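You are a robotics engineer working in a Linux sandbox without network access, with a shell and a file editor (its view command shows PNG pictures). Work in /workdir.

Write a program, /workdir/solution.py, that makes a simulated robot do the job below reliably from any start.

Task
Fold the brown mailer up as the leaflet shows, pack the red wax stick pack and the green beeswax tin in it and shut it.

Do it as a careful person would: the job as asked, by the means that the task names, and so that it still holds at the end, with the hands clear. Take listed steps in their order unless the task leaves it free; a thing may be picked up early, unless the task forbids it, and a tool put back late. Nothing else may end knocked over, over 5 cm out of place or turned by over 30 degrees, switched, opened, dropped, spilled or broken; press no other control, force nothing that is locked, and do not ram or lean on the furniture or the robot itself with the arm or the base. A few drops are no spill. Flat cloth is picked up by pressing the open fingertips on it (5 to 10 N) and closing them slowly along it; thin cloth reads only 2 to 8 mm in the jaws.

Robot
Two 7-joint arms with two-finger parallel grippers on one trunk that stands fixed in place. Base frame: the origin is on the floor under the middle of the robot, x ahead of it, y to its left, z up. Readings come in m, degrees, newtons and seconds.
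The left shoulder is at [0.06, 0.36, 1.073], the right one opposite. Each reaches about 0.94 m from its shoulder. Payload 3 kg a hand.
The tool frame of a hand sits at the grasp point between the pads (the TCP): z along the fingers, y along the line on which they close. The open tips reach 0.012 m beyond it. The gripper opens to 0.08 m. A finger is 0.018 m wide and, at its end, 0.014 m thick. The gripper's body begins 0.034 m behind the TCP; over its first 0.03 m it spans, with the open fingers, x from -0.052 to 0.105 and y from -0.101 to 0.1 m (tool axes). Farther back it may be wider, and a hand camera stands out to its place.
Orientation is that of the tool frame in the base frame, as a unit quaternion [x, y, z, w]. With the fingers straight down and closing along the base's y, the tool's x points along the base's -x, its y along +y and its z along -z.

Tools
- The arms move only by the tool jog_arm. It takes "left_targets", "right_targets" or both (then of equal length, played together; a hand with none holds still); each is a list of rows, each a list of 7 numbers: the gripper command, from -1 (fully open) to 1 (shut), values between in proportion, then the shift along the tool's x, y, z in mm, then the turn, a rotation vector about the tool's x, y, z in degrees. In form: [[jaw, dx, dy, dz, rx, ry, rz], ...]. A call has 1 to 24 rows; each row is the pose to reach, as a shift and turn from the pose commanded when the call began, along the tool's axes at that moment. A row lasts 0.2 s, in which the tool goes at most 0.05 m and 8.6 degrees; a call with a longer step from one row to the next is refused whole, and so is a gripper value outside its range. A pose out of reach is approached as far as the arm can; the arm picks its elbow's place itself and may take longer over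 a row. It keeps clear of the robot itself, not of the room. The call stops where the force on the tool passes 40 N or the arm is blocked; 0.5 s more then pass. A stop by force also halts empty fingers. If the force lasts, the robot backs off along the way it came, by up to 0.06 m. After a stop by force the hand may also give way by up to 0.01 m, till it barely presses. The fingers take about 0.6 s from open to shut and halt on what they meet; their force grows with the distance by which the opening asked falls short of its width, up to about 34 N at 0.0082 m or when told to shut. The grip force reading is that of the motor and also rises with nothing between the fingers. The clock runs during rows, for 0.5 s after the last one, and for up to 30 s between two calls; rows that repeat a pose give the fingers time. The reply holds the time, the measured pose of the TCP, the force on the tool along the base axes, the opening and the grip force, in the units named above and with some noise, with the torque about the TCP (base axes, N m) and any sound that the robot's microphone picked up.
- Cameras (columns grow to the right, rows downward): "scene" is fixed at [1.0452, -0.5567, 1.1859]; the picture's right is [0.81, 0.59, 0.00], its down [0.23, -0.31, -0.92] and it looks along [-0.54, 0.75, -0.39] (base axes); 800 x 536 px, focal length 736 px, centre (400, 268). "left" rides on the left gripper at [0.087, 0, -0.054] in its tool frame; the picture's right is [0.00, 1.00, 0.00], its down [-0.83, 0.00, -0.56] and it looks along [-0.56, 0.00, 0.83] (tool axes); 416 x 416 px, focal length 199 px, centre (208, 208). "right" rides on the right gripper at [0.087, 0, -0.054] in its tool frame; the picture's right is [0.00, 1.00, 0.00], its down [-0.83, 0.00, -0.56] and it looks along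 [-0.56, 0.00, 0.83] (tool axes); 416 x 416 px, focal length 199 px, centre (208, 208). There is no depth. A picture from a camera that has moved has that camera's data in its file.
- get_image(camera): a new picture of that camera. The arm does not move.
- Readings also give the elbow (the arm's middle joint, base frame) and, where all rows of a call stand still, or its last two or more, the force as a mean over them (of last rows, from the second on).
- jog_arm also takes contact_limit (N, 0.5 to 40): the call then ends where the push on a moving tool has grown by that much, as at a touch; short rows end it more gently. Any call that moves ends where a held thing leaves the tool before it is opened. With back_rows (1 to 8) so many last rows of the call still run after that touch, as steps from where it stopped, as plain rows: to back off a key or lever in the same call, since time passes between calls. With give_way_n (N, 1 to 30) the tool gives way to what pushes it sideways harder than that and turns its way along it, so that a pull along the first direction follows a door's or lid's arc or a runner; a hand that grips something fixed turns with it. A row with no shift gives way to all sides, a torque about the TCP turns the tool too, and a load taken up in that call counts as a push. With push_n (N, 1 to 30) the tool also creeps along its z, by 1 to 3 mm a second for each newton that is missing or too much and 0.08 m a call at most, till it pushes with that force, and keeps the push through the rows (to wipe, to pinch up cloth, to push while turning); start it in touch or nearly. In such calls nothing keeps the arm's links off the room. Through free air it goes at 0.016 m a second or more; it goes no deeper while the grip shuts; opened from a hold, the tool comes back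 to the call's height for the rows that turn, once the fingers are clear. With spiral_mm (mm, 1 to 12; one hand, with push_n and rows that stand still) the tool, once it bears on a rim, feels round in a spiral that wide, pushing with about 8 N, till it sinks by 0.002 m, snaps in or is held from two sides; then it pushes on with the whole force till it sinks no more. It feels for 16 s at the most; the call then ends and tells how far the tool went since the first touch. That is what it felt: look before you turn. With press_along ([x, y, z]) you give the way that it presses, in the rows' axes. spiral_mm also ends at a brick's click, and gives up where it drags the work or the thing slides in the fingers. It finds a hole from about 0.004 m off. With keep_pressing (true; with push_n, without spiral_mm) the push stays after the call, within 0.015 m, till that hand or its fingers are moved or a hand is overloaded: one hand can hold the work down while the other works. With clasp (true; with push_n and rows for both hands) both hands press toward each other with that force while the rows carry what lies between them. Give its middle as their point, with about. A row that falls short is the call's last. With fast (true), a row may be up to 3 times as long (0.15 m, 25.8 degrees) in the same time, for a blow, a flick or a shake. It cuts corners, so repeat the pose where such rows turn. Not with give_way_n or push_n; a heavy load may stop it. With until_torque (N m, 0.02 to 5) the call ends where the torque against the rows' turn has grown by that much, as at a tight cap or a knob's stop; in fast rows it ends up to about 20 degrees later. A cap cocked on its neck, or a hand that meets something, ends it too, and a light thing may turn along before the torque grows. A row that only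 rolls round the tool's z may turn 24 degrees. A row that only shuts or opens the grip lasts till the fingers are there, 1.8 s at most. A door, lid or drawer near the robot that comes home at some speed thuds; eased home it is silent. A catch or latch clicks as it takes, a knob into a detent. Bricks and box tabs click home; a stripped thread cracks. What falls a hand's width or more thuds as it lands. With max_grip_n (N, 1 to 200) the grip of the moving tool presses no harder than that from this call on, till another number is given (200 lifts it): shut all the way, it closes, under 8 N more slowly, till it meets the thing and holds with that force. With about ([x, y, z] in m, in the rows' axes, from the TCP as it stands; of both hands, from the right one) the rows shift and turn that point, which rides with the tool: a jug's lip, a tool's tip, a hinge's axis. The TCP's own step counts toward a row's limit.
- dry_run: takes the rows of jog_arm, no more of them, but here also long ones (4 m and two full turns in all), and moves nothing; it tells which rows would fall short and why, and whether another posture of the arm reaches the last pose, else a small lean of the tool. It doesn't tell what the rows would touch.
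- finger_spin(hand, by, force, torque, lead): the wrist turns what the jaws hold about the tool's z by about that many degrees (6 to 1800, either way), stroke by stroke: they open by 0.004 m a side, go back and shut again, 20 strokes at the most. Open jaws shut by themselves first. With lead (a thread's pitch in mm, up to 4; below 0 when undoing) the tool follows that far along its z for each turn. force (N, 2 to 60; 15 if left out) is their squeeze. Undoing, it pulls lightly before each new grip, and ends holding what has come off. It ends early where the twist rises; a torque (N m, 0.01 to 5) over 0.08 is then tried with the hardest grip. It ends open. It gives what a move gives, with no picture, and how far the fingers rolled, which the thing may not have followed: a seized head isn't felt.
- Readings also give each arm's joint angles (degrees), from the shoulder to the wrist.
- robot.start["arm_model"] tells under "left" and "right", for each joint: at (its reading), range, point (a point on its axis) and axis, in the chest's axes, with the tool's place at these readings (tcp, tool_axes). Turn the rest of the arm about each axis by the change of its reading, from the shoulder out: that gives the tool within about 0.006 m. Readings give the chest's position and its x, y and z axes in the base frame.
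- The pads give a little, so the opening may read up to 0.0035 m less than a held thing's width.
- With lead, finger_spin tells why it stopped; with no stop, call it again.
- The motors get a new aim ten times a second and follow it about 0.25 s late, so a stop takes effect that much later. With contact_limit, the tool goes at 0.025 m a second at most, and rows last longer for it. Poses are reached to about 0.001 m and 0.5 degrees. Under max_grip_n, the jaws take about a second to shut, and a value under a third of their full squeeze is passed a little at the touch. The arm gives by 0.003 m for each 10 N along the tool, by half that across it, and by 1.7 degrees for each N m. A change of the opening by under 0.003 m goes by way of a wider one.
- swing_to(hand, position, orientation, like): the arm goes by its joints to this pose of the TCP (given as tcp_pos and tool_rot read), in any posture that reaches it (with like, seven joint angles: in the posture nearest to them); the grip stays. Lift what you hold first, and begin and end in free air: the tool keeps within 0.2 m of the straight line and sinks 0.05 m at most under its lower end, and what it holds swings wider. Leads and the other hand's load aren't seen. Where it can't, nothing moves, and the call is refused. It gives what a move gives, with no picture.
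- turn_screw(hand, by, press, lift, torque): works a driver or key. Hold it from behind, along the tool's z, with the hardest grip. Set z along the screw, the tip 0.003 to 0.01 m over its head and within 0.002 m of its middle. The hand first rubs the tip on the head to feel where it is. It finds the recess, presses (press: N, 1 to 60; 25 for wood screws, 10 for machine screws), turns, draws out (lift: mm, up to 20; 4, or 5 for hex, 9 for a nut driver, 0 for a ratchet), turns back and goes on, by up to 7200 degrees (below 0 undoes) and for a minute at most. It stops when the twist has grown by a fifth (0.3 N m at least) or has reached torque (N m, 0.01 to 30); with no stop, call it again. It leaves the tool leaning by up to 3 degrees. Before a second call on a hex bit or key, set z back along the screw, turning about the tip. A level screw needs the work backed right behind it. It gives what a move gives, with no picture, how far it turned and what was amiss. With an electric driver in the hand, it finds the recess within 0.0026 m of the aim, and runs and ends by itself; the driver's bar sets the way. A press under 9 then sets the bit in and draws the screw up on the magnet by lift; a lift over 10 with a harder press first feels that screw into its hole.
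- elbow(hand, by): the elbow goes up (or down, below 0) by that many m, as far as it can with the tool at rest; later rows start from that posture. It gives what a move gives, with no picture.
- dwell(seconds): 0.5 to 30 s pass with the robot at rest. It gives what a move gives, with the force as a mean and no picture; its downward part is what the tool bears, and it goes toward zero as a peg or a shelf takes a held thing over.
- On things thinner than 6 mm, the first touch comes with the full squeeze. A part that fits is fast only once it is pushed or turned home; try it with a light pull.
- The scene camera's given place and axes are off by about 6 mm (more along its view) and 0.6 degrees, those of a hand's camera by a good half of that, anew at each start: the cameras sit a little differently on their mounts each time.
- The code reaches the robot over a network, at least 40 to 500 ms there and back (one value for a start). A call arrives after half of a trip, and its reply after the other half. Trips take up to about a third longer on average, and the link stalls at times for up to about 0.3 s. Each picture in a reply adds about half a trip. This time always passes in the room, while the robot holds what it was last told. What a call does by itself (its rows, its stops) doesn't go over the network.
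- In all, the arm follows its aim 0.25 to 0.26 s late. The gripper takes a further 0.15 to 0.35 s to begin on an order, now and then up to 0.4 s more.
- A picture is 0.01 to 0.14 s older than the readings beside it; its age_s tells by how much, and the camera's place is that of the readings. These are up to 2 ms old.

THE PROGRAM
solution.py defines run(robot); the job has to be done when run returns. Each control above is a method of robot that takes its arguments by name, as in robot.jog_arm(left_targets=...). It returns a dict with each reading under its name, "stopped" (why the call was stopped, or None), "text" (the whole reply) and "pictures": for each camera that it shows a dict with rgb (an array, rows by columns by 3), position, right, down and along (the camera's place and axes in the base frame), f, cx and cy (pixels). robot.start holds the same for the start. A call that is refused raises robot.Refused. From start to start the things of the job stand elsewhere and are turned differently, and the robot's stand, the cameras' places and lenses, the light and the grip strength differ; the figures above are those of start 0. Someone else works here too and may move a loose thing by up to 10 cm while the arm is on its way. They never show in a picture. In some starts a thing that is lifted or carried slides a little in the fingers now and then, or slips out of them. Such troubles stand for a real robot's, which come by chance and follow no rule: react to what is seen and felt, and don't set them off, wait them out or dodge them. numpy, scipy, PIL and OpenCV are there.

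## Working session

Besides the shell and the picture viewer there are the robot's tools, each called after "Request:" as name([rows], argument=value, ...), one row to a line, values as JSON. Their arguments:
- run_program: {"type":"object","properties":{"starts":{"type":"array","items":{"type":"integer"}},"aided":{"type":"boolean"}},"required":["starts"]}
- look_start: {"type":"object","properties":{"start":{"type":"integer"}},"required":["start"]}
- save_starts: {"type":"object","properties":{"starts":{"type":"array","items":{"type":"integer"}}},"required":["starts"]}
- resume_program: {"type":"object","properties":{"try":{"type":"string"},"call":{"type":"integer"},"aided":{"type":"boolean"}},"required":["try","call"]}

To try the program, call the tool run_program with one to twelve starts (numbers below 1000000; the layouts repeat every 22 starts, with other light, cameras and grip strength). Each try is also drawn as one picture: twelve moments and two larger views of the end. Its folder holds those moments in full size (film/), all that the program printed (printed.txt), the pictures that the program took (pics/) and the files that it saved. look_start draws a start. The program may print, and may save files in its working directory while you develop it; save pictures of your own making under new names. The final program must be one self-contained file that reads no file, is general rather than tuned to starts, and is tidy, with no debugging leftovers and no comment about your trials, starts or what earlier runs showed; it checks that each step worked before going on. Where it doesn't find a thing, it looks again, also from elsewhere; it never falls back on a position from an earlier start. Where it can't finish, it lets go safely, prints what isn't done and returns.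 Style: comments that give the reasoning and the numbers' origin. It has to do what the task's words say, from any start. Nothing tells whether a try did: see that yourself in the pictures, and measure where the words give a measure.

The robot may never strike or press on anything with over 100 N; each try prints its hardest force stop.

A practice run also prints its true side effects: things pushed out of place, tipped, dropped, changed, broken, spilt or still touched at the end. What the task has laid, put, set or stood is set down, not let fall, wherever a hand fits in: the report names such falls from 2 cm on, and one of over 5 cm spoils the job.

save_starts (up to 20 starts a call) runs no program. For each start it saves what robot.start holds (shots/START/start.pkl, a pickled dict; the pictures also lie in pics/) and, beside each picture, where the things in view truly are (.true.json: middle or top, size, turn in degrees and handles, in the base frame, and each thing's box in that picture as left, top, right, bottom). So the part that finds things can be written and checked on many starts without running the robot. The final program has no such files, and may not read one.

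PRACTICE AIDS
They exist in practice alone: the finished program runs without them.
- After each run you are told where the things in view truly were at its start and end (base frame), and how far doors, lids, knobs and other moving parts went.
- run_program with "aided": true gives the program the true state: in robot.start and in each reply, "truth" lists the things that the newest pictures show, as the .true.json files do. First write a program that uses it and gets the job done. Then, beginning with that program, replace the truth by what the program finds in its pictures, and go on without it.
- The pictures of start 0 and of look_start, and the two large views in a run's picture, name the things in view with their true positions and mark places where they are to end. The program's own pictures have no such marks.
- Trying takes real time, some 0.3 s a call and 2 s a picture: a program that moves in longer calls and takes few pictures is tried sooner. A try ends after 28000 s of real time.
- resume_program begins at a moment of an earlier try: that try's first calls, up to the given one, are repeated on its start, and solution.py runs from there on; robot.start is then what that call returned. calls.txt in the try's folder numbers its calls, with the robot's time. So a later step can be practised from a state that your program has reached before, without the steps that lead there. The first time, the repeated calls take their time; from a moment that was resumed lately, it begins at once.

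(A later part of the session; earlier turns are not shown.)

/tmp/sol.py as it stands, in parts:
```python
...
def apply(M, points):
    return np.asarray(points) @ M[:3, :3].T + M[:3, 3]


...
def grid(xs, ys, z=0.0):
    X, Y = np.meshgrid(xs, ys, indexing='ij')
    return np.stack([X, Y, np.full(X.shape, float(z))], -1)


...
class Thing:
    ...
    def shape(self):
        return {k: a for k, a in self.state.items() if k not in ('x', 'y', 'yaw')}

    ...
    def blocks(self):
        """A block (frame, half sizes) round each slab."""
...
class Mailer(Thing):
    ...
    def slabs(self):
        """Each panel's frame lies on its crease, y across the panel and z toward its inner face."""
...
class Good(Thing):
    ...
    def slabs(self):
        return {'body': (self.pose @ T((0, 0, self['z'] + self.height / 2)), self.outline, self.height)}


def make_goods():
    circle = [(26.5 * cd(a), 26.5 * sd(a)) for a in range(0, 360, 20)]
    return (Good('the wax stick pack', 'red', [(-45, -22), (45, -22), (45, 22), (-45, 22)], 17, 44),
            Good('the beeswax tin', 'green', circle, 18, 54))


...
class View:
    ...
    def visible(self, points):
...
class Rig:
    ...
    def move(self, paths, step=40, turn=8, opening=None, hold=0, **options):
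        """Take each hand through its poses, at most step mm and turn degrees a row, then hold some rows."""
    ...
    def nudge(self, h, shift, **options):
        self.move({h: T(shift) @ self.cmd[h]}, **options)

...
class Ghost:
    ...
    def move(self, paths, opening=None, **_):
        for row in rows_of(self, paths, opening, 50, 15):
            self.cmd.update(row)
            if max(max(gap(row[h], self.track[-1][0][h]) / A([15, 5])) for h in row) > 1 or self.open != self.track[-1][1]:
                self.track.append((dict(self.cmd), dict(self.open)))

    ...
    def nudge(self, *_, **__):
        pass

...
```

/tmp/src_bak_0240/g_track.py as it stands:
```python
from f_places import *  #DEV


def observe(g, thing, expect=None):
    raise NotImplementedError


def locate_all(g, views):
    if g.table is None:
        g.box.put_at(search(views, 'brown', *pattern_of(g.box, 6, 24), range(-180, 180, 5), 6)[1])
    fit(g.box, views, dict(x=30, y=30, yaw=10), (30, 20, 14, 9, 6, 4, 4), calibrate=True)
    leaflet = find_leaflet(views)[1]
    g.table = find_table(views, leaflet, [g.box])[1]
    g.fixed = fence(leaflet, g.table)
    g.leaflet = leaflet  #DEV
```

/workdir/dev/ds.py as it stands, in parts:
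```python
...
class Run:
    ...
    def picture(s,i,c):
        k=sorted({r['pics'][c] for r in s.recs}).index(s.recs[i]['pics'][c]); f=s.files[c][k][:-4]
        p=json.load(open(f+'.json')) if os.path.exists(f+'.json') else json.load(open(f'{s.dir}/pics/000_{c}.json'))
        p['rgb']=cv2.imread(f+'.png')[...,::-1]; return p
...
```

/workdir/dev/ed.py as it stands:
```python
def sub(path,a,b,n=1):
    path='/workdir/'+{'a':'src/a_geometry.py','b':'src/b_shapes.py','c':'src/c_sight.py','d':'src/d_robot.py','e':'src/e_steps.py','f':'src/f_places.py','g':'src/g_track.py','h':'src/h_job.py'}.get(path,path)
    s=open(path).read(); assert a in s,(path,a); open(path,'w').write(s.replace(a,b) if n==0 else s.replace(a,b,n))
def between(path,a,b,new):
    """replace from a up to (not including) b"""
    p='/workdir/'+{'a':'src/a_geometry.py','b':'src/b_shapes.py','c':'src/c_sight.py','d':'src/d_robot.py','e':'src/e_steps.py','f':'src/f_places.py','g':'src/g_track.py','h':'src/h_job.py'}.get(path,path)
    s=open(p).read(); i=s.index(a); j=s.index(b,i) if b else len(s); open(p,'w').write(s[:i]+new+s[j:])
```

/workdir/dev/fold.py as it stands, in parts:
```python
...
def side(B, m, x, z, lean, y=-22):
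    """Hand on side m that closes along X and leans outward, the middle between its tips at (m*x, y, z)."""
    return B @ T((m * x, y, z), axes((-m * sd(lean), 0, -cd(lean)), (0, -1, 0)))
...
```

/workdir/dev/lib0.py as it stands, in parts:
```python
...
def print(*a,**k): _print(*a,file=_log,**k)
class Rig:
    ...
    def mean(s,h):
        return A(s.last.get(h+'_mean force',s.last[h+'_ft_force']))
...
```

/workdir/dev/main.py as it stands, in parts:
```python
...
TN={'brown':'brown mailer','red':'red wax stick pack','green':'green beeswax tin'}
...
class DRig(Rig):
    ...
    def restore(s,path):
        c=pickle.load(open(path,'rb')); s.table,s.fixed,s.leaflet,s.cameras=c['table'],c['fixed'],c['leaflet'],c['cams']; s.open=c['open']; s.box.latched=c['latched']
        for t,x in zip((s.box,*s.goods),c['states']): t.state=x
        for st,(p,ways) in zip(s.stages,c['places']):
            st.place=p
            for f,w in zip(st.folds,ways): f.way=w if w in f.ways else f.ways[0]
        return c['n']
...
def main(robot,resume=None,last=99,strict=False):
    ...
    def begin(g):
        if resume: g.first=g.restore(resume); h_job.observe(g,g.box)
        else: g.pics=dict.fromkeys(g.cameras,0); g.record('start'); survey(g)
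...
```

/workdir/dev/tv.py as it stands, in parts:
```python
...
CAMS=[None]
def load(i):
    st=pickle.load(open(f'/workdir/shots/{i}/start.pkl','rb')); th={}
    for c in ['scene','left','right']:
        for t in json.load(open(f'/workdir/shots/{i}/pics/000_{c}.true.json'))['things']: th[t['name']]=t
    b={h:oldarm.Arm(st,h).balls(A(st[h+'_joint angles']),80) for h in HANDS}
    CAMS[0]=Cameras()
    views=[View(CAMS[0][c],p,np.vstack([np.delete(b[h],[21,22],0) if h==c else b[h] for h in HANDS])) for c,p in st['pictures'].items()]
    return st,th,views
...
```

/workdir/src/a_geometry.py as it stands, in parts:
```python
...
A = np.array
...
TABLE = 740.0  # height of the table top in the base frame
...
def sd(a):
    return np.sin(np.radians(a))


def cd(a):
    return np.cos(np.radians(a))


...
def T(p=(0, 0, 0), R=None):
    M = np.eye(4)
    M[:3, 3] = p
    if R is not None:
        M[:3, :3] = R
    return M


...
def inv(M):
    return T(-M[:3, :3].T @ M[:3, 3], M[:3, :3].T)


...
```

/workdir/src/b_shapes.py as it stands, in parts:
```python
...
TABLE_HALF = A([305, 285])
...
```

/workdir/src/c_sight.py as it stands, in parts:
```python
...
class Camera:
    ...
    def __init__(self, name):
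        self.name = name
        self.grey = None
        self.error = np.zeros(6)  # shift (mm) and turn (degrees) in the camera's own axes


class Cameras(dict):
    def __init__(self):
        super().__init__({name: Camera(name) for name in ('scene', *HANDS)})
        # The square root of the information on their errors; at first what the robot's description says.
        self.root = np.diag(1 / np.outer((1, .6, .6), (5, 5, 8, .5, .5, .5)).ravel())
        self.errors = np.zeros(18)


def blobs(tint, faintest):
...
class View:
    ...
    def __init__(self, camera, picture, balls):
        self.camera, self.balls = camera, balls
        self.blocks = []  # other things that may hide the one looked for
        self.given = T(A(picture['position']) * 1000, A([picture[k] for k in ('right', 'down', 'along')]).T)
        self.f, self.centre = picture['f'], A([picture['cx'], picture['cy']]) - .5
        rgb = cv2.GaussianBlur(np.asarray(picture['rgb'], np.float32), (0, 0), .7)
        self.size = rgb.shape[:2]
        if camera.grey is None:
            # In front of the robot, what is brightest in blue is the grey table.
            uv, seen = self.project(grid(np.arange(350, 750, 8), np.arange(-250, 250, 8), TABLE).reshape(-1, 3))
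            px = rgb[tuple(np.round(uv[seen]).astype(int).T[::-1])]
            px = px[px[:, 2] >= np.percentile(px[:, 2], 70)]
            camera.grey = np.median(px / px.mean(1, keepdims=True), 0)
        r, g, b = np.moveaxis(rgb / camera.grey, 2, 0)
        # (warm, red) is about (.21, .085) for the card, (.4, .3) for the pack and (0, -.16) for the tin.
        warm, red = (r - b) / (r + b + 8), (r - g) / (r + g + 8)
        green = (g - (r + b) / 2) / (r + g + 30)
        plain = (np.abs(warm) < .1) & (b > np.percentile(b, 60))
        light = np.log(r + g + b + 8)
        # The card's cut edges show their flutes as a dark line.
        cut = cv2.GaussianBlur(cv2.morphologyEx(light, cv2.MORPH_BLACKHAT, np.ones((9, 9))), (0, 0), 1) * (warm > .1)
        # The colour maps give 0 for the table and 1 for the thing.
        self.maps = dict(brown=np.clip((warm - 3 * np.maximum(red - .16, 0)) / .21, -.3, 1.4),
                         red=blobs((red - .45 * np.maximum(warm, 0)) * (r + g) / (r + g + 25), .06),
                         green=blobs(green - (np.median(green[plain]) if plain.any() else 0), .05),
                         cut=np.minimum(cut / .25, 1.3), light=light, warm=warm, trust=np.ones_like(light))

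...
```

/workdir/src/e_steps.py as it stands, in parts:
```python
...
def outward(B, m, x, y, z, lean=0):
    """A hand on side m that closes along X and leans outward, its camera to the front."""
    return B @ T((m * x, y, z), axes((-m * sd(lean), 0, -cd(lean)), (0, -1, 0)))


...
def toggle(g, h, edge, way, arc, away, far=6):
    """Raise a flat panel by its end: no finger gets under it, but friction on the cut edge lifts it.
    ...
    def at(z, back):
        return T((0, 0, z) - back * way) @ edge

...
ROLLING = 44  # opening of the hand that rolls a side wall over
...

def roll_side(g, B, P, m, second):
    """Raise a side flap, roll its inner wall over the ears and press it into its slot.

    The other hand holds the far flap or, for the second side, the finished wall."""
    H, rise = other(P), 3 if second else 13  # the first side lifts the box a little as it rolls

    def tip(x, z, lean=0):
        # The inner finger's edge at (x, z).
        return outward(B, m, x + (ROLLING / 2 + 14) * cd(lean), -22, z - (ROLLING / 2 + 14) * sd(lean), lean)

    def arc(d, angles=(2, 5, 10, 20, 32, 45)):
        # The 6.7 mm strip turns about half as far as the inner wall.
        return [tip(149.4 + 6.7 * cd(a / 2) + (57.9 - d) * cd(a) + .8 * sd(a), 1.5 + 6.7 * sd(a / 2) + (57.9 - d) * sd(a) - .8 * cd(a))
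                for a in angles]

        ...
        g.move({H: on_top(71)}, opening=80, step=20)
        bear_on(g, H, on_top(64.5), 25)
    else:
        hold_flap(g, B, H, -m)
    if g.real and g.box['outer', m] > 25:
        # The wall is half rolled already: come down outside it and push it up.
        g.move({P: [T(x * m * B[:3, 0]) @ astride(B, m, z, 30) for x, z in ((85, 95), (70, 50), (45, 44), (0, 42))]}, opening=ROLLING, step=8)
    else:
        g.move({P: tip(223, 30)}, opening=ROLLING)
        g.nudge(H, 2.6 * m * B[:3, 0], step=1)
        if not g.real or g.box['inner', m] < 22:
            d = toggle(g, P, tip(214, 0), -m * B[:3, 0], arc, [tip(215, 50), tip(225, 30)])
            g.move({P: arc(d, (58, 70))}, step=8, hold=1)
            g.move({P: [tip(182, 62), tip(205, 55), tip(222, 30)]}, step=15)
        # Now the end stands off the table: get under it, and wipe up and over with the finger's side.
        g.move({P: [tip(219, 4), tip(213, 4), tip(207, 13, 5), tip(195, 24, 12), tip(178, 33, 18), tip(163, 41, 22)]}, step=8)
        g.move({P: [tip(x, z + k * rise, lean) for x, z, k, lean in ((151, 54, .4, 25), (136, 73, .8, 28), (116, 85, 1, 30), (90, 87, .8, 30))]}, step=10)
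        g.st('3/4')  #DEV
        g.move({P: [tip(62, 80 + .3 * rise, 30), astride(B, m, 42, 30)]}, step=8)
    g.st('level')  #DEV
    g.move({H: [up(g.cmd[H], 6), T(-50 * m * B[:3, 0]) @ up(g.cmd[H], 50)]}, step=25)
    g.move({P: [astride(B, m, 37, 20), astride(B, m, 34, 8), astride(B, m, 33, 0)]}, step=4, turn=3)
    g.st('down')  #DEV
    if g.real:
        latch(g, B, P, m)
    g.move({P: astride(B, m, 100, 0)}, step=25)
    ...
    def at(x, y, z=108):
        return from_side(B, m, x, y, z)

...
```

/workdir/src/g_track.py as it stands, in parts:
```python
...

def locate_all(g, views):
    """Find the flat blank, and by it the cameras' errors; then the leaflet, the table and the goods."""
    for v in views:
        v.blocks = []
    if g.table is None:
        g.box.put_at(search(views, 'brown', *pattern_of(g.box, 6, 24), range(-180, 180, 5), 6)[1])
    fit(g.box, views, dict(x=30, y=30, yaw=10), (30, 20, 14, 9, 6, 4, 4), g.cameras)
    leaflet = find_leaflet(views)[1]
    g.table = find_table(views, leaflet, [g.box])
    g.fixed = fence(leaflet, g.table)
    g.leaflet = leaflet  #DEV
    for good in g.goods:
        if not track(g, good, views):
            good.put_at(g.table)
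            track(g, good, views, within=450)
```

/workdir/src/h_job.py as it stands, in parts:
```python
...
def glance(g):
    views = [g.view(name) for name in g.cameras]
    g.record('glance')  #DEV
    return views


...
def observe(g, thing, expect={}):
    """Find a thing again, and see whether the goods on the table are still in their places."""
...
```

```bash
cd /workdir/runs; p(){ echo "#### $1"; sed -n "$2" 078_start$1/log.txt | grep -v BIG | cut -c1-190; }; p 6 224,240p; p 19 204,216p; p 3 180,192p; p 18 30,40p; p 5 24,32p; p 8 19,25p; p 16 26,32p; p 1 20,33p; p 5 116,130p; p 6 130,142p;  p 19 118,128p
```

```text
#### 6
  <41> see red q0.92,152 err(0.4,-0.0,-0.8)
  <42> see red q0.94,118 err(0.4,0.5,-0.5)
[458] 818s grip 43.5 l(99,222,370|-0,-0,0) r(7.5,-0.2,6.1|-0,-0,-0) lwt=78 box(-121,-296,-109)
[459] 820s grip 43.5 l(99,222,370|-1,-0,0) r(8.2,-0.2,106|-0,-1,-0)  box(-121,-296,-109)
[459] == lay_in m12 ['right', -1] [575. -44. -70.] real 1669
  routes [('right', 42, 0, 140), ('left', 73, 140, 0)]
  [460] heard: thud
  [460] STOP stopped (right hand): the held thing left the tool; the commanded pose is now the measured one
TROUBLE stopped (right hand): the held thing left the tool; the commanded pose is now the measured one
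  <43> see brown q0.98,283 err(0.7,-0.0,-0.3) lwt90/78
  <44> see red q0.97,159 err(-0.2,0.2,-0.1)
[467] == set_aside m12 ['left', 0, 32, 75] [546. 127. -67.] real 1691
  routes [('right', 57, 0, 0), ('left', 37, 140, 210)]
  <45> see red q0.93,115 err(-0.1,0.0,-0.6)
  <46> see red q0.96,108 err(0.2,-0.0,-0.1)
[483] 852s grip 43.7 l(4.8,-0.6,7.1|-0,-0,0)  box(170,-40,-3)
[485] 856s grip 43.7 l(0.7,-2.6,7.1|0,-1,-2)  box(170,-40,-3)
#### 19
[454] 792s grip 52.2 l(0.4,0.3,6.0|0,0,0)  box(253,-263,-24)
[455] 794s grip 52.2 l(-0.2,0.7,105|-0,-0,-0)  box(253,-263,-24)
[455] == lay_in m14 ['left', -1] [582. -61. -71.] real 1525
  routes [('left', 39, 70, 210)]
  [457] heard: thud
  [457] STOP stopped (left hand): the held thing left the tool; the commanded pose is now the measured one
TROUBLE stopped (left hand): the held thing left the tool; the commanded pose is now the measured one
  <46> see brown q0.94,409 err(-0.3,1.2,-0.7)
  <47> see green q1.00,54 err(-1.3,1.5,-0.0)
[464] == drag_by_side m17 ['left', -1] [582. -60. -71.] real 1548
  routes [('left', 50, 0, 70)]
  <48> see brown q0.93,380 err(0.4,1.3,-0.4)
[472] 818s dragged l(-115,-50,39|0,-0,0)  box(-40,-8,19)
#### 3
  <40> see red q1.00,123 err(0.6,-0.3,-0.1)
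[418] 764s grip 43.3 l(7.3,0.4,6.6|0,-0,0)  box(257,153,37)
[419] 766s grip 43.3 l(7.5,-1.1,105|0,-0,0)  box(257,153,37)
[419] == lay_in m14 ['left', -1] [602.  63. -75.] real 1468
  routes [('left', 35, 70, 210)]
  [421] heard: thud
  [421] STOP stopped (left hand): the held thing left the tool; the commanded pose is now the measured one
TROUBLE stopped (left hand): the held thing left the tool; the commanded pose is now the measured one
  <41> see brown q0.89,412 err(-0.7,3.7,0.2)
  <42> see red q0.99,124 err(1.2,-2.1,0.6)
[428] == drag_by_side m22 ['right', 1] [603.  64. -75.] real 1487
  routes [('left', 86, 0, 0), ('right', 56, 0, 70)]
  <43> see brown q0.86,275 err(0.3,1.5,0.3)
#### 18
  routes [('left', 131, 0, 0), ('right', 69, 0, 0)]
  <5> see green q1.00,108 err(0.1,0.3,0.0)
  <6> see green q1.00,104 err(0.2,0.0,0.0)
[52] 112s grip 52.5 r(0.3,-0.3,6.2|-0,0,0)  box(287,-14,37)
  [53] STOP stopped in row 10 (right hand): the held thing left the tool; the commanded pose is now the measured one
TROUBLE stopped in row 10 (right hand): the held thing left the tool; the commanded pose is now the measured one
  <7> see brown q0.96,360 err(0.5,-0.4,0.5)
  <8> see green q0.98,106 err(0.3,0.1,0.0)
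[63] == set_aside m14 ['right', 0, 0, 75] [486. 100. -45.] real 337
  routes [('right', 98, 0, 0)]
  <9> see green q0.98,106 err(-0.1,-0.0,0.0)
#### 5
   spot (560, -30, -80) 0.3 [14, 6, 45]
   spot (560, -75, -80) 0.4 [14, 14, 50]
[12] == start_front m29 ['right'] [ 593. -101.  -48.] real 177
  routes [('left', 40, 0, 0), ('right', 45, 0, 0)]
  <3> see brown q0.96,455 err(0.6,-0.8,-0.1)
  [30] STOP stopped in row 5 (left hand): limit at 40 N 
[33] 93s squeeze 6.9 l(2.6,8.2,5.9|-0,3,17) r(-0.1,-119,0.3|-1,-13,6)  box(1,2,0)
[35] 97s toggled l(2.3,11,5.7|-0,8,18) r(-0.3,-108,32|1,-16,5) F=31 box(1,5,0)
[36] 101s let go l(2.3,11,5.7|-2,7,18) r(45,-124,9.0|-0,-1,-0) F=16 box(1,5,0)
#### 8
   spot (560, -15, -85) 0.1 [14, 14, 50]
[12] == start_front m29 ['right'] [619. -91. -39.] real 125
  routes [('left', 56, 0, 0), ('right', 61, 0, 0)]
  <3> see brown q0.88,421 err(2.0,0.6,-0.3)
  [21] STOP stopped in row 5 (left hand): limit at 40 N 
[32] 81s squeeze 5.7 l(1.8,7.8,5.7|-6,4,21) r(-0.7,-122,1.1|-1,-12,3)  box(0,-0,0)
[34] 85s toggled l(2.7,9.6,5.7|-2,7,19) r(0.4,-110,35|1,-15,6) F=33 box(1,2,0)
#### 16
[12] == start_front m24 ['right'] [532. -46. -43.] real 167
  routes [('left', 72, 0, 0), ('right', 71, 0, 0)]
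  <3> see brown q0.96,442 err(0.5,-0.7,0.3)
[30] 82s squeeze 6.7 l(0.3,8.1,5.9|-6,5,22) r(-0.3,-121,1.2|1,-16,4)  box(0,-0,-0)
  [31] STOP stopped in row 3 (left hand): limit at 40 N 
[34] 90s toggled l(1.1,9.5,5.8|-4,5,23) r(0.6,-108,33|3,-15,5) F=31 box(0,4,-0)
[35] 93s let go l(1.2,9.5,5.8|-6,6,24) r(45,-123,8.5|-0,0,-0) F=16 box(0,4,-0)
#### 1
[12] == set_aside m22 ['right', 0, 0, 12] [ 558.  112. -167.] real 115
  routes [('left', 167, 0, 0), ('right', 102, 0, 0)]
  <3> see red q0.99,196 err(0.0,0.1,-0.1)
  <4> see red q0.99,169 err(0.3,0.2,0.1)
[25] 58s grip 43.4 r(0.2,0.2,5.9|0,0,0)  box(44,248,71)
[28] 66s grip 43.1 r(-32,476,15|3,1,16)  box(43,251,71)
[29] 68s held back [8.9 0.6] [-36.2  53.1  40.3 102.2 -48.8  43.4  17.3] r(-32,477,15|-0,-0,0)  box(43,251,71)
TROUBLE a hand is held back
  [31] STOP stopped in row 2 (right hand): the force on the tool changed by as much as was asked; the commanded pose now l
  <5> see brown q0.97,397 err(0.4,-0.2,0.2)
  <6> see red q0.95,188 err(0.4,0.0,0.2)
  <7> see green q0.89,64 err(1.0,-0.5,0.0)
[44] == set_aside m22 ['right', 90, 32, 12] [747.  23. -90.] real 217
  routes [('right', 84, 0, 0)]
#### 5
[259] 559s 80 l(-150,11,19|-1,0,0) r(160,1.4,5.8|-2,-5,21) lbe=79 box(-1,2,-0)
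[261] 566s 165 l(-99,31,21|-1,-0,-0) r(160,1.5,5.8|-2,-5,21) lbe=156 box(-1,2,-0)
  <28> see brown q0.97,281 err(0.7,0.7,0.1) B80/80 lbe90/89
[267] 573s after l(-221,-21,96|0,-0,-0) r(161,-0.4,98|0,-1,-1) lbe=89 box(0,2,-0)
[267] CHECKPOINT 8
[267] == fold_ear m22 ['left', -1, -1] [548. -73. -55.] real 1174
  routes [('left', -51, 0, 0), ('right', 40, 70, 0)]
TROUBLE the mailer is out of reach
  routes [('left', 61, 0, 0), ('right', 47, 70, 0)]
  <29> see brown q0.91,508 err(0.6,0.6,-0.0)
   here [548. -73. -55.] [23, 35, 22, 11, 22, 36, 9, 30]
   spot (575, -75, -65) 1.0 [29, 32, 22, 23, 22, 40, 8]
   spot (530, -30, -65) 1.2 [24, 24, 22, 8]
   spot (590, -120, -60) 1.4 [28, 18, 22, 30, 22, 41, -5]
   spot (590, -60, -55) 1.5 [37, 1]
#### 6
[270] 479s after l(-222,-20,95|-0,0,0) r(159,0.1,97|-1,0,-1) lbe=88 box(1,2,-0)
[270] CHECKPOINT 8
[270] == fold_ear m18 ['left', -1, -1] [564. -58. -65.] real 1064
  routes [('left', -93, 0, 0), ('right', 40, 70, 0)]
TROUBLE the mailer is out of reach
  routes [('left', 55, 0, 0), ('right', 47, 70, 0)]
  <29> see brown q0.94,521 err(-0.1,0.4,0.0)
   here [563. -59. -65.] [28, 20, 22, 18, 18, 38, 8, 30]
   spot (560, -60, -65) 1.0 [27, 22, 22, 18, 18, 37, 7]
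   spot (515, -30, -65) 1.3 [21, 21, 22, 5]
   spot (545, -30, -55) 1.6 [29, 29, 22, 7]
   spot (530, -75, -55) 1.7 [18, 30, 22, 8, 21, 30, 4]
   spot (470, 15, -65) 1.8 [5]
#### 19
  <28> see brown q0.95,383 err(0.3,0.3,-0.0) B79/78 lbe90/88
[267] 485s after l(-222,-20,95|1,1,1) r(160,0.7,97|-0,0,-0) lbe=88 box(1,2,-0)
[267] CHECKPOINT 8
[267] == fold_ear m22 ['left', -1, -1] [580. -60. -70.] real 1002
  routes [('left', -84, 0, 0), ('right', 42, 70, 0)]
TROUBLE the mailer is out of reach
  routes [('left', 58, 0, 0), ('right', 49, 70, 0)]
  <29> see brown q0.92,533 err(0.3,0.1,0.0)
   here [580. -60. -70.] [33, 30, 22, 21, 22, 23, 30, 30]
[273] == fold_ear m22 ['left', -1, -1] [580. -60. -70.] real 1024
  routes [('left', 35, 0, 70), ('right', 40, 0, 0)]
```

```bash
cd /workdir/dev; python3 - <<'E'
from ed import *
between('c',"        rgb = cv2.GaussianBlur(np.asarray(picture['rgb']","        # (warm, red) is about",'''        self.rgb = cv2.GaussianBlur(np.asarray(picture['rgb'], np.float32), (0, 0), .7)
        self.size = self.rgb.shape[:2]
        if camera.grey is None:
            # A first guess: in front of the robot, what is brightest in blue is the grey table.
            camera.balance(self.colours(grid(np.arange(350, 750, 6), np.arange(-250, 250, 6), TABLE)), 90)
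        self.develop()

    def colours(self, points):
        uv, seen = self.visible(points)
        return self.rgb[tuple(np.round(uv[seen]).astype(int).T[::-1])]

    def develop(self):
        r, g, b = np.moveaxis(self.rgb / self.camera.grey, 2, 0)
''')
sub('c','''in the camera's own axes

''','''in the camera's own axes

    def balance(self, colours, percentile):
        """Take for grey those of the colours that pass this percentile in blue."""
        if len(colours) > 50:
            colours = colours[colours[:, 2] >= np.percentile(colours[:, 2], percentile)]
            self.grey = np.median(colours / colours.mean(1, keepdims=True), 0)
        elif self.grey is None:
            self.grey = np.ones(3)

''')
sub('g','''def locate_all(''','''def balance(g, views):
    """Measure the cameras' colour casts on the bare table."""
    top = apply(g.table, grid(*(np.arange(30 - h, h - 30, 8) for h in TABLE_HALF)))
    for v in views:
        v.blocks = [(F, half + 12) for F, half in g.box.blocks() + g.fixed[:3]]
    for camera in g.cameras.values():
        camera.balance(np.vstack([v.colours(top) for v in views if v.camera is camera]), 50)
    for v in views:
        v.develop()


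def locate_all(''')
sub('g','''    g.leaflet = leaflet  #DEV
''','''    g.leaflet = leaflet  #DEV
    balance(g, views)
''')
E
cat > t11.py <<'E'
from ds import *
import tv,g_track as G
np.set_printoptions(precision=2)
class Gs: pass
for i in map(int,sys.argv[1:]):
    st,th,views=tv.load(i); g=Gs(); g.box,g.goods,g.held,g.table,g.fixed=Mailer('m'),make_goods(),None,None,[]; g.cameras=tv.CAMS[0]; g.tracked=lambda *a:0
    a=A([c.grey for c in g.cameras.values()]); G.locate_all(g,views); b=A([c.grey for c in g.cameras.values()])
    P=apply(g.box.pose,grid(np.arange(-70,70,8),np.arange(-100,200,8),3))
    for v in views: v.blocks=[]
    print(i,(a-b)[:,0],b[:,0],A([np.nanmedian(v.at('brown',P)) for v in views]),*[f"{np.hypot(t['x']-th[TN[t.colour]]['centre'][0]*1000,t['y']-th[TN[t.colour]]['centre'][1]*1000):.0f}" for t in(g.box,*g.goods)],flush=True)
E
python3 t11.py 0 1 2 3 4 5 6 7 8 9 10 > /tmp/a.txt 2>&1 & python3 t11.py 11 12 13 14 15 16 17 18 19 20 21; wait; cat /tmp/a.txt
```

```text
11 [-0. -0. -0.] [1.01 0.99 1.03] [0.98 0.97 0.99] 1 2 1
12 [-0. -0.  0.] [1.08 1.04 1.03] [1.   1.   1.01] 3 2 3
13 [-0.   -0.   -0.01] [1.05 1.   1.03] [0.99 0.95 1.  ] 3 3 6
14 [-0. -0. -0.] [0.96 0.98 1.02] [0.96 0.98 0.97] 1 2 1
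15 [-0. -0. -0.] [0.96 1.01 1.  ] [0.96 0.99 0.97] 1 1 5
16 [-0. -0.  0.] [1.03 1.02 0.99] [1.   1.   1.01] 1 0 5
17 [-0. -0. -0.] [1.01 1.05 1.04] [1.01 1.02 1.02] 1 0 1
18 [-0. -0. -0.] [1.   1.02 1.05] [1.   1.02 1.01] 3 1 3
19 [-0. -0.  0.] [1.07 1.05 1.03] [1.02 1.05 1.02] 5 4 9
20 [-0. -0.  0.] [1.03 1.02 1.03] [0.95 0.97 0.96] 3 1 2
21 [-0. -0. -0.] [1.03 1.02 1.01] [0.99 0.99 0.93] 2 2 317
0 [-0.   -0.03  0.  ] [1.01 1.03 1.  ] [0.94 0.97 0.96] 1 0 126
1 [-0. -0. -0.] [1.04 1.01 1.  ] [0.98 0.99 0.96] 2 1 1
2 [-0. -0. -0.] [0.98 0.99 0.98] [0.93 0.95 0.96] 2 1 267
3 [-0.   -0.    0.01] [0.97 0.96 0.98] [0.97 0.99 0.97] 3 3 3
4 [-0.   -0.    0.01] [1.05 1.05 1.02] [0.99 1.   0.99] 3 4 3
5 [-0. -0.  0.] [1.01 0.99 1.01] [0.97 1.   0.98] 4 2 2
6 [-0.01 -0.   -0.  ] [0.99 1.   0.97] [0.96 0.99 1.  ] 3 300 2
7 [-0. -0. -0.] [1.   0.99 1.03] [1.   0.97 1.01] 2 218 6
8 [-0. -0.  0.] [1.01 1.   0.97] [0.96 0.99 0.98] 1 1 2
9 [-0.01 -0.01  0.07] [1.03 1.04 1.03] [1.02 1.03 1.03] 2 1 1
10 [-0. -0. -0.] [1.12 1.04 1.04] [1.03 1.02 1.01] 2 1 1
```

```bash
cd /workdir; sed -n '355,360p' runs/078_start9/calls.txt | cut -c1-150; grep "<46> see brown" runs/078_start9/log.txt; cd dev; python3 - <<'E'
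from ed import *
sub('e','''        g.move({P: tip(223, 30)}, opening=ROLLING)
        g.nudge(H, 2.6 * m * B[:3, 0], step=1)
        if not g.real or g.box['inner', m] < 22:
            d = toggle(g, P, tip(214, 0), -m * B[:3, 0], arc, [tip(215, 50), tip(225, 30)])
            g.move({P: arc(d, (58, 70))}, step=8, hold=1)
            g.move({P: [tip(182, 62), tip(205, 55), tip(222, 30)]}, step=15)
        # Now the end stands off the table: get under it, and wipe up and over with the finger's side.
        g.move({P: [tip(219, 4), tip(213, 4), tip(207, 13, 5), tip(195, 24, 12), tip(178, 33, 18), tip(163, 41, 22)]}, step=8)
        g.move({P: [tip(x, z + k * rise, lean) for x, z, k, lean in ((151, 54, .4, 25), (136, 73, .8, 28), (116, 85, 1, 30), (90, 87, .8, 30))]}, step=10)
''','''        raised = g.box['top', m] + g.box['inner', m] if g.real else 0
        if raised > 62:
            lift_by_inner_wall(g, B, P, m)
            g.move({P: [tip(205, 135), tip(195, 50, 22)]}, step=20)
        else:
            g.move({P: tip(223, 30)}, opening=ROLLING)
            g.nudge(H, 2.6 * m * B[:3, 0], step=1)
            if raised < 25:
                d = toggle(g, P, tip(214, 0), -m * B[:3, 0], arc, [tip(215, 50), tip(225, 30)])
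                g.move({P: arc(d, (58, 70))}, step=8, hold=1)
                g.move({P: [tip(182, 62), tip(205, 55), tip(222, 30)]}, step=15)
            # Now the end stands off the table: get under it, and wipe up and over with the finger's side.
            # The more the finger leans, the more of its push goes to the outer wall's crease.
            g.move({P: [tip(219, 4), tip(213, 4), tip(207, 14, 8), tip(195, 27, 18), tip(178, 39, 27)]}, step=8)
            g.st('1/4')  #DEV
        g.move({P: [tip(x, z + k * rise, 30) for x, z, k in ((163, 46, .4), (151, 56, .6), (136, 73, .8))]}, step=10)
        g.st('1/2')  #DEV
        g.move({P: [tip(116, 85 + rise, 30), tip(90, 87 + .8 * rise, 30)]}, step=10)
''')
sub('e','''def roll_side(''','''def lift_by_inner_wall(g, B, h, m):
    """If the inner wall has stood up and left the outer one flat, pinch it and draw that up to 75."""
    x = m * apply(inv(g.box.pose) @ g.box.slabs()['inner', m][0], (0, 42, 0))[0]
    g.move({h: [outward(B, m, x, -22, z) for z in (110, 70)]}, opening=ROLLING)
    g.move({h: outward(B, m, x, -22, 36)}, step=8)
    g.move({h: outward(B, m, 156, -22, 36)}, step=4)
    g.move({h: g.cmd[h]}, opening=0, max_grip_n=15)
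    g.st('pinched')  #DEV
    g.move({h: [outward(B, m, 88.3 + 67.8 * cd(a), -22, 36 + 67.8 * sd(a)) for a in range(15, 76, 15)]}, step=6, hold=4)
    g.st('lifted')  #DEV
    g.move({h: g.cmd[h]}, opening=ROLLING, max_grip_n=200)
    g.move({h: outward(B, m, 125, -22, 135)}, step=10)
    g.st('freed')  #DEV


def roll_side(''')
sub('dev/main.py',"        if resume: g.first=g.restore(resume); h_job.observe(g,g.box)","        if resume: g.first=g.restore(resume); balance(g,glance(g)); h_job.observe(g,g.box)")
E
cat > S <<'E'
#!/bin/bash
cat > /workdir/solution.py <<EOF
import sys, os
os.environ['OMP_NUM_THREADS']=os.environ['OPENBLAS_NUM_THREADS']='1'
sys.path.insert(0,'/workdir/dev')
import main
def run(robot):
    main.main(robot, $1)
EOF
E
chmod +x S; ./S "resume='/workdir/runs/078_start9/cp10.pkl', last=11, strict=True"
```

```text
355 678.3 s get_image
356 678.5 s get_image
357 678.7 s get_image
358 685.7 s jog_arm
359 688.8 s swing_to
360 689.8 s jog_arm
  <46> see brown q0.59,198 moved err(-8.0,1.0,-0.2) low-0/4 lwt0/-1 liw95/89 BIG
```

Request:
resume_program(try="078_start9", call=357, aided=true)

```text
start 9: the program ran to its end; ended at 857 s after 117 calls; force stops 0; side effects: none; picture: runs/079_start9/film.png
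truly, at the start (base frame, m): brown mailer middle [0.627, -0.113, 0.741], turned -40.0 degrees; red wax stick pack middle [0.672, 0.199, 0.748], turned -142.0 degrees; brown mailer inside top [0.629, -0.11, 0.743], turned -40.0 degrees; green beeswax tin middle [0.492, 0.111, 0.749], turned 91.0 degrees; brown mailer right front ear middle [0.657, -0.244, 0.741], turned to -0.0 degrees (shut 90.0, open 0.0); brown mailer front wall middle [0.574, -0.176, 0.741], turned to -0.0 degrees (shut 90.0, open 0.0); brown mailer right outer wall middle [0.718, -0.19, 0.741], turned to -0.0 degrees (shut 90.0, open 0.0); brown mailer right wall top middle [0.744, -0.212, 0.741], turned to -0.0 degrees (shut 90.0, open 0.0); brown mailer right inner wall middle [0.769, -0.233, 0.741], turned to -0.0 degrees (shut 90.0, open 0.0); brown mailer right back ear middle [0.761, -0.121, 0.741], turned to 0.0 degrees (shut 90.0, open 0.0); brown mailer left front ear middle [0.492, -0.106, 0.741], turned to -0.0 degrees (shut 90.0, open 0.0); brown mailer back wall middle [0.679, -0.05, 0.741], turned to -0.0 degrees (shut 90.0, open 0.0); brown mailer left outer wall middle [0.535, -0.037, 0.741], turned to -0.0 degrees (shut 90.0, open 0.0); brown mailer left wall top middle [0.509, -0.015, 0.741], turned to -0.0 degrees (shut 90.0, open 0.0); brown mailer right lid wing middle [0.807, -0.053, 0.741], turned to 0.0 degrees (shut 90.0, open 0.0); brown mailer left back ear middle [0.596, 0.017, 0.741], turned to 0.0 degrees (shut 90.0, open 0.0)
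truly, at the end (base frame, m): brown mailer middle [0.598, -0.032, 0.741], turned -77.0 degrees; red wax stick pack middle [0.645, 0.253, 0.748], turned -172.0 degrees; brown mailer inside top [0.602, -0.031, 0.743], turned -77.0 degrees; green beeswax tin middle [0.55, 0.244, 0.749], turned 91.0 degrees; brown mailer left lid wing middle [0.633, 0.078, 0.852], turned to 0.3 degrees (shut 90.0, open 0.0); brown mailer tuck flap middle [0.661, -0.017, 0.929], turned to 1.0 degrees (shut 90.0, open 0.0); brown mailer right lid wing middle [0.679, -0.115, 0.852], turned to 0.1 degrees (shut 90.0, open 0.0); brown mailer lid middle [0.656, -0.018, 0.852], turned to 0.4 degrees (shut 90.0, open 0.0); brown mailer left front ear middle [0.549, 0.043, 0.772], turned to 91.3 degrees (shut 90.0, open 0.0); brown mailer left back ear middle [0.609, 0.059, 0.772], turned to 86.9 degrees (shut 90.0, open 0.0); brown mailer left inner wall middle [0.562, 0.122, 0.775], turned to 83.7 degrees (shut 90.0, open 0.0); brown mailer front wall middle [0.546, -0.044, 0.772], turned to 86.8 degrees (shut 90.0, open 0.0); brown mailer right inner wall middle [0.641, -0.213, 0.742], turned to 0.5 degrees (shut 90.0, open 0.0); brown mailer left outer wall middle [0.571, 0.084, 0.743], turned to 3.4 degrees (shut 90.0, open 0.0); brown mailer right wall top middle [0.633, -0.181, 0.742], turned to -0.5 degrees (shut 90.0, open 0.0); brown mailer back wall middle [0.65, -0.02, 0.772], turned to 85.7 degrees (shut 90.0, open 0.0)
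truly, parts that move: brown mailer right front ear turns from 90 (shut) to 0 (open) degrees: -0 at the start, -27.8 to 163.7 on the way, 91.9 at the end; brown mailer front wall turns from 90 (shut) to 0 (open) degrees: -0 at the start, -0 to 148.6 on the way, 86.8 at the end; brown mailer right outer wall turns from 90 (shut) to 0 (open) degrees: -0 at the start, -0.1 to 5.9 on the way, 0.1 at the end; brown mailer right wall top turns from 90 (shut) to 0 (open) degrees: -0 at the start, -1 to 1.1 on the way, -0.5 at the end; brown mailer right inner wall turns from 90 (shut) to 0 (open) degrees: -0 at the start, -0 to 1.1 on the way, 0.5 at the end; brown mailer right back ear turns from 90 (shut) to 0 (open) degrees: 0 at the start, -33.4 to 162.3 on the way, 91.9 at the end; brown mailer left front ear turns from 90 (shut) to 0 (open) degrees: -0 at the start, -27.8 to 162.3 on the way, 91.3 at the end; brown mailer back wall turns from 90 (shut) to 0 (open) degrees: -0 at the start, -0.1 to 149.7 on the way, 85.7 at the end
Stopped: not done. Not done: the front wall, the back wall, the right back ear, the right front ear, the left back ear, the left front ear, the front and back wall, the left side wall, the right side wall, the right wing, the left wing, the lid, the wax stick pack, the beeswax tin
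```

```bash
cd /workdir/runs; grep -vE "routes|BIG|bear" 079_start9/log.txt | cut -c1-170; ls 079_start9/film 079_start9/pics | head -40
```

```text
  <1> see brown q0.92,347 err(-1.9,-0.0,-0.2) lfe91/0
[6] CHECKPOINT 10
[6] == roll_side m30 ['left', -1, False] [593. -16. -75.] real 9
  <2> see brown q0.94,363 err(-0.4,0.4,-0.5)
[29] 721s squeeze 5.5 l(-250,-22,0.6|-11,-0,4) r(159,1.2,5.7|4,-5,25) F=84 B=89 lfe=91 lbe=87 rfe=92 rbe=92 box(-0,1,0)
[31] 725s toggled l(-232,-21,44|-10,1,8) r(160,1.4,5.8|4,-4,24) lwt=11 liw=35 box(1,1,-1)
[34] 731s 1/4 l(-211,-22,24|-0,-0,1) r(160,1.4,5.8|5,-5,26) low=3 lwt=6 liw=50 box(1,1,-1)
[35] 733s 1/2 l(-167,-22,66|-1,-0,1) r(160,1.5,5.8|3,-5,25) B=83 low=14 lwt=12 liw=79 row=6 box(1,1,-1) t6
[36] 735s 3/4 l(-123,-22,80|-1,-0,-1) r(160,1.5,5.8|4,-4,24) B=88 lwt=6 liw=86 row=1 box(-0,1,-1) t1
[37] 737s level l(-72,-22,53|-1,-2,1) r(160,1.5,5.8|4,-5,26) low=12 lwt=9 liw=141 box(-0,1,-1)
[39] 742s down l(-69,-23,33|0,0,0) r(205,-2.1,46|-1,-0,1) low=2 lwt=7 liw=144 box(4,-0,0)
[43] 748s pinch 8.1 l(-69,-22,25|0,0,-0) r(205,-2.1,46|-0,-0,0) B=86 lfe=95 low=6 lwt=0 liw=84 box(10,2,1)
[59] 774s pinch 8.5 l(-69,-22,24|0,-0,-0) r(205,-2.1,46|-0,0,-0) lfe=91 low=3 liw=84 box(13,3,0)
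[75] 799s pinch 10.2 l(-68,-22,25|0,0,-0) r(205,-2.1,46|0,0,0) lfe=91 low=3 liw=84 box(14,2,0)
[91] 824s pinch 6.6 l(-68,-21,25|-0,0,0) r(205,-2.1,46|0,0,0) low=3 liw=84 box(14,2,0)
  <3> see brown q0.88,283 err(-3.9,0.7,0.2) low-0/3 lwt0/-0 liw85/84
[108] 846s after l(-69,-23,99|-1,-0,1) r(205,-2.0,46|0,1,0) lfe=91 low=3 liw=84 box(15,1,-2)
NOT DONE the left side wall
GAVE UP Stop('not done')
[117] 856s END l(-67,-24,149|-0,-0,-0) r(216,2.6,151|-0,2,-0)  box(15,1,-2)
real 251 cpu 8
079_start9/film:
00_0s.png
01_67s.png
02_98s.png
03_138s.png
04_174s.png
05_248s.png
06_316s.png
07_445s.png
08_553s.png
09_696s.png
10_815s.png
11_857s.png

079_start9/pics:
401_right.json
401_right.png
402_scene.json
402_scene.png
403_left.json
403_left.png
404_right.json
404_right.png
405_scene.json
405_scene.png
406_left.json
406_left.png
407_right.json
407_right.png
414_scene.json
414_scene.png
415_left.json
415_left.png
416_right.json
416_right.png
510_scene.json
510_scene.png
511_left.json
511_left.png
512_right.json
```

```bash
cd /workdir/runs; for s in 078_start{1,5,6,8,16,18,19,3} 077_start{7,11,15,3,0,2,4,14}; do echo $s $(grep -oE "== roll|pinch [0-9.]+|heard: click" $s/log.txt | sed 's/== roll/|/; s/pinch //; s/heard: click/C/' | paste -sd' '); done; grep -hE "pinch [0-9]" 078_start{5,16,19,18}/log.txt | cut -c1-130
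```

```text
078_start1 | 12.7 C | 15.4 11.3 C
078_start5 | 11.3 C | 10.5 C
078_start6 | 12.1 9.2 C | 12.4 C
078_start8 | 11.5 C | 11.1 C
078_start16 | 10.9 C | 10.5 C
078_start18 | 11.7 C | 11.4 9.5 C
078_start19 | 10.5 C | 10.6 C
078_start3 | 11.0 C | 11.8 C
077_start7 | C | C
077_start11 | C | C
077_start15 | C | C
077_start3 | C | C
077_start0 | C | |
077_start2 | | |
077_start4 | C | | |
077_start14 | C | | | | |
[353] 783s pinch 11.3 l(-69,-22,27|-3,-0,6) r(206,0.2,47|0,0,0) lfe=90 low=90 lwt=49 box(15,2,0)
[397] 873s pinch 10.5 l(-178,-21,102|-0,-0,0) r(69,-22,26|2,0,6) row=90 rwt=51 box(-15,0,-0)
[343] 670s pinch 10.9 l(-69,-22,26|-3,-0,7) r(208,-1.2,47|-0,-0,-0) lfe=90 low=90 lwt=52 box(15,2,-0)
[390] 751s pinch 10.5 l(-180,-24,101|-0,-0,-0) r(70,-21,26|2,-0,5) row=90 rwt=53 riw=124 box(-15,3,-0)
[352] 642s pinch 10.5 l(-70,-22,27|-3,-0,6) r(206,-0.4,46|-0,-0,0) low=90 lwt=52 liw=124 box(15,-1,0)
[396] 718s pinch 10.6 l(-179,-21,102|-0,-0,-0) r(70,-23,25|1,-0,3) row=90 rwt=52 riw=124 box(-14,0,-0)
[348] 649s pinch 11.7 l(-68,-20,25|-3,-1,6) r(205,2.4,46|-0,0,0) low=90 lwt=49 box(16,3,0)
[393] 733s pinch 11.4 l(-178,-21,103|-0,0,-0) r(68,-22,26|2,-0,5) row=90 rwt=51 riw=124 box(-16,1,-1)
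[409] 759s pinch 9.5 l(-178,-21,103|0,0,-0) r(69,-23,25|0,-0,-0) rwt=59 riw=120 box(-16,0,0)
```

```bash
cd /workdir; ls; ls src dev; wc -l src/*; cat solution.py | head -30
```

```text
__pycache__
dev
pics
runs
shots
solution.py
src
start0
dev:
F
L
M
S
W
__pycache__
arm.py
build.py
card.py
dbg.py
ds.py
e1.py
e2.py
ed.py
exp.py
exp_main.py
fake.py
fold.py
fold_v2.py
lay.py
lib0.py
main.py
mk.sh
model.pkl
plan.py
reach.py
rig.py
sol_main.py
t1.py
t10.py
t11.py
t2.py
t3.py
t4.py
t5.py
t6.py
t7.py
t8.py
t9.py
tables.pkl
tp.py
tv.py
v1.py
v2.py
v3.py
virt.py
viz.py
w1.py
w2.py
w3.py
w4.py
w5.py
w6.py
w7.py
w8.py
w9.py

src:
__pycache__
a_geometry.py
b_shapes.py
c_sight.py
d_robot.py
e_steps.py
f_places.py
g_track.py
h_job.py
      0 src/__pycache__
    151 src/a_geometry.py
    102 src/b_shapes.py
    333 src/c_sight.py
    461 src/d_robot.py
    610 src/e_steps.py
    145 src/f_places.py
    157 src/g_track.py
    438 src/h_job.py
   2397 total
import sys, os
os.environ['OMP_NUM_THREADS']=os.environ['OPENBLAS_NUM_THREADS']='1'
sys.path.insert(0,'/workdir/dev')
import main
def run(robot):
    main.main(robot, resume='/workdir/runs/078_start9/cp10.pkl', last=11, strict=True)wc: src/__pycache__: Is a directory
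```

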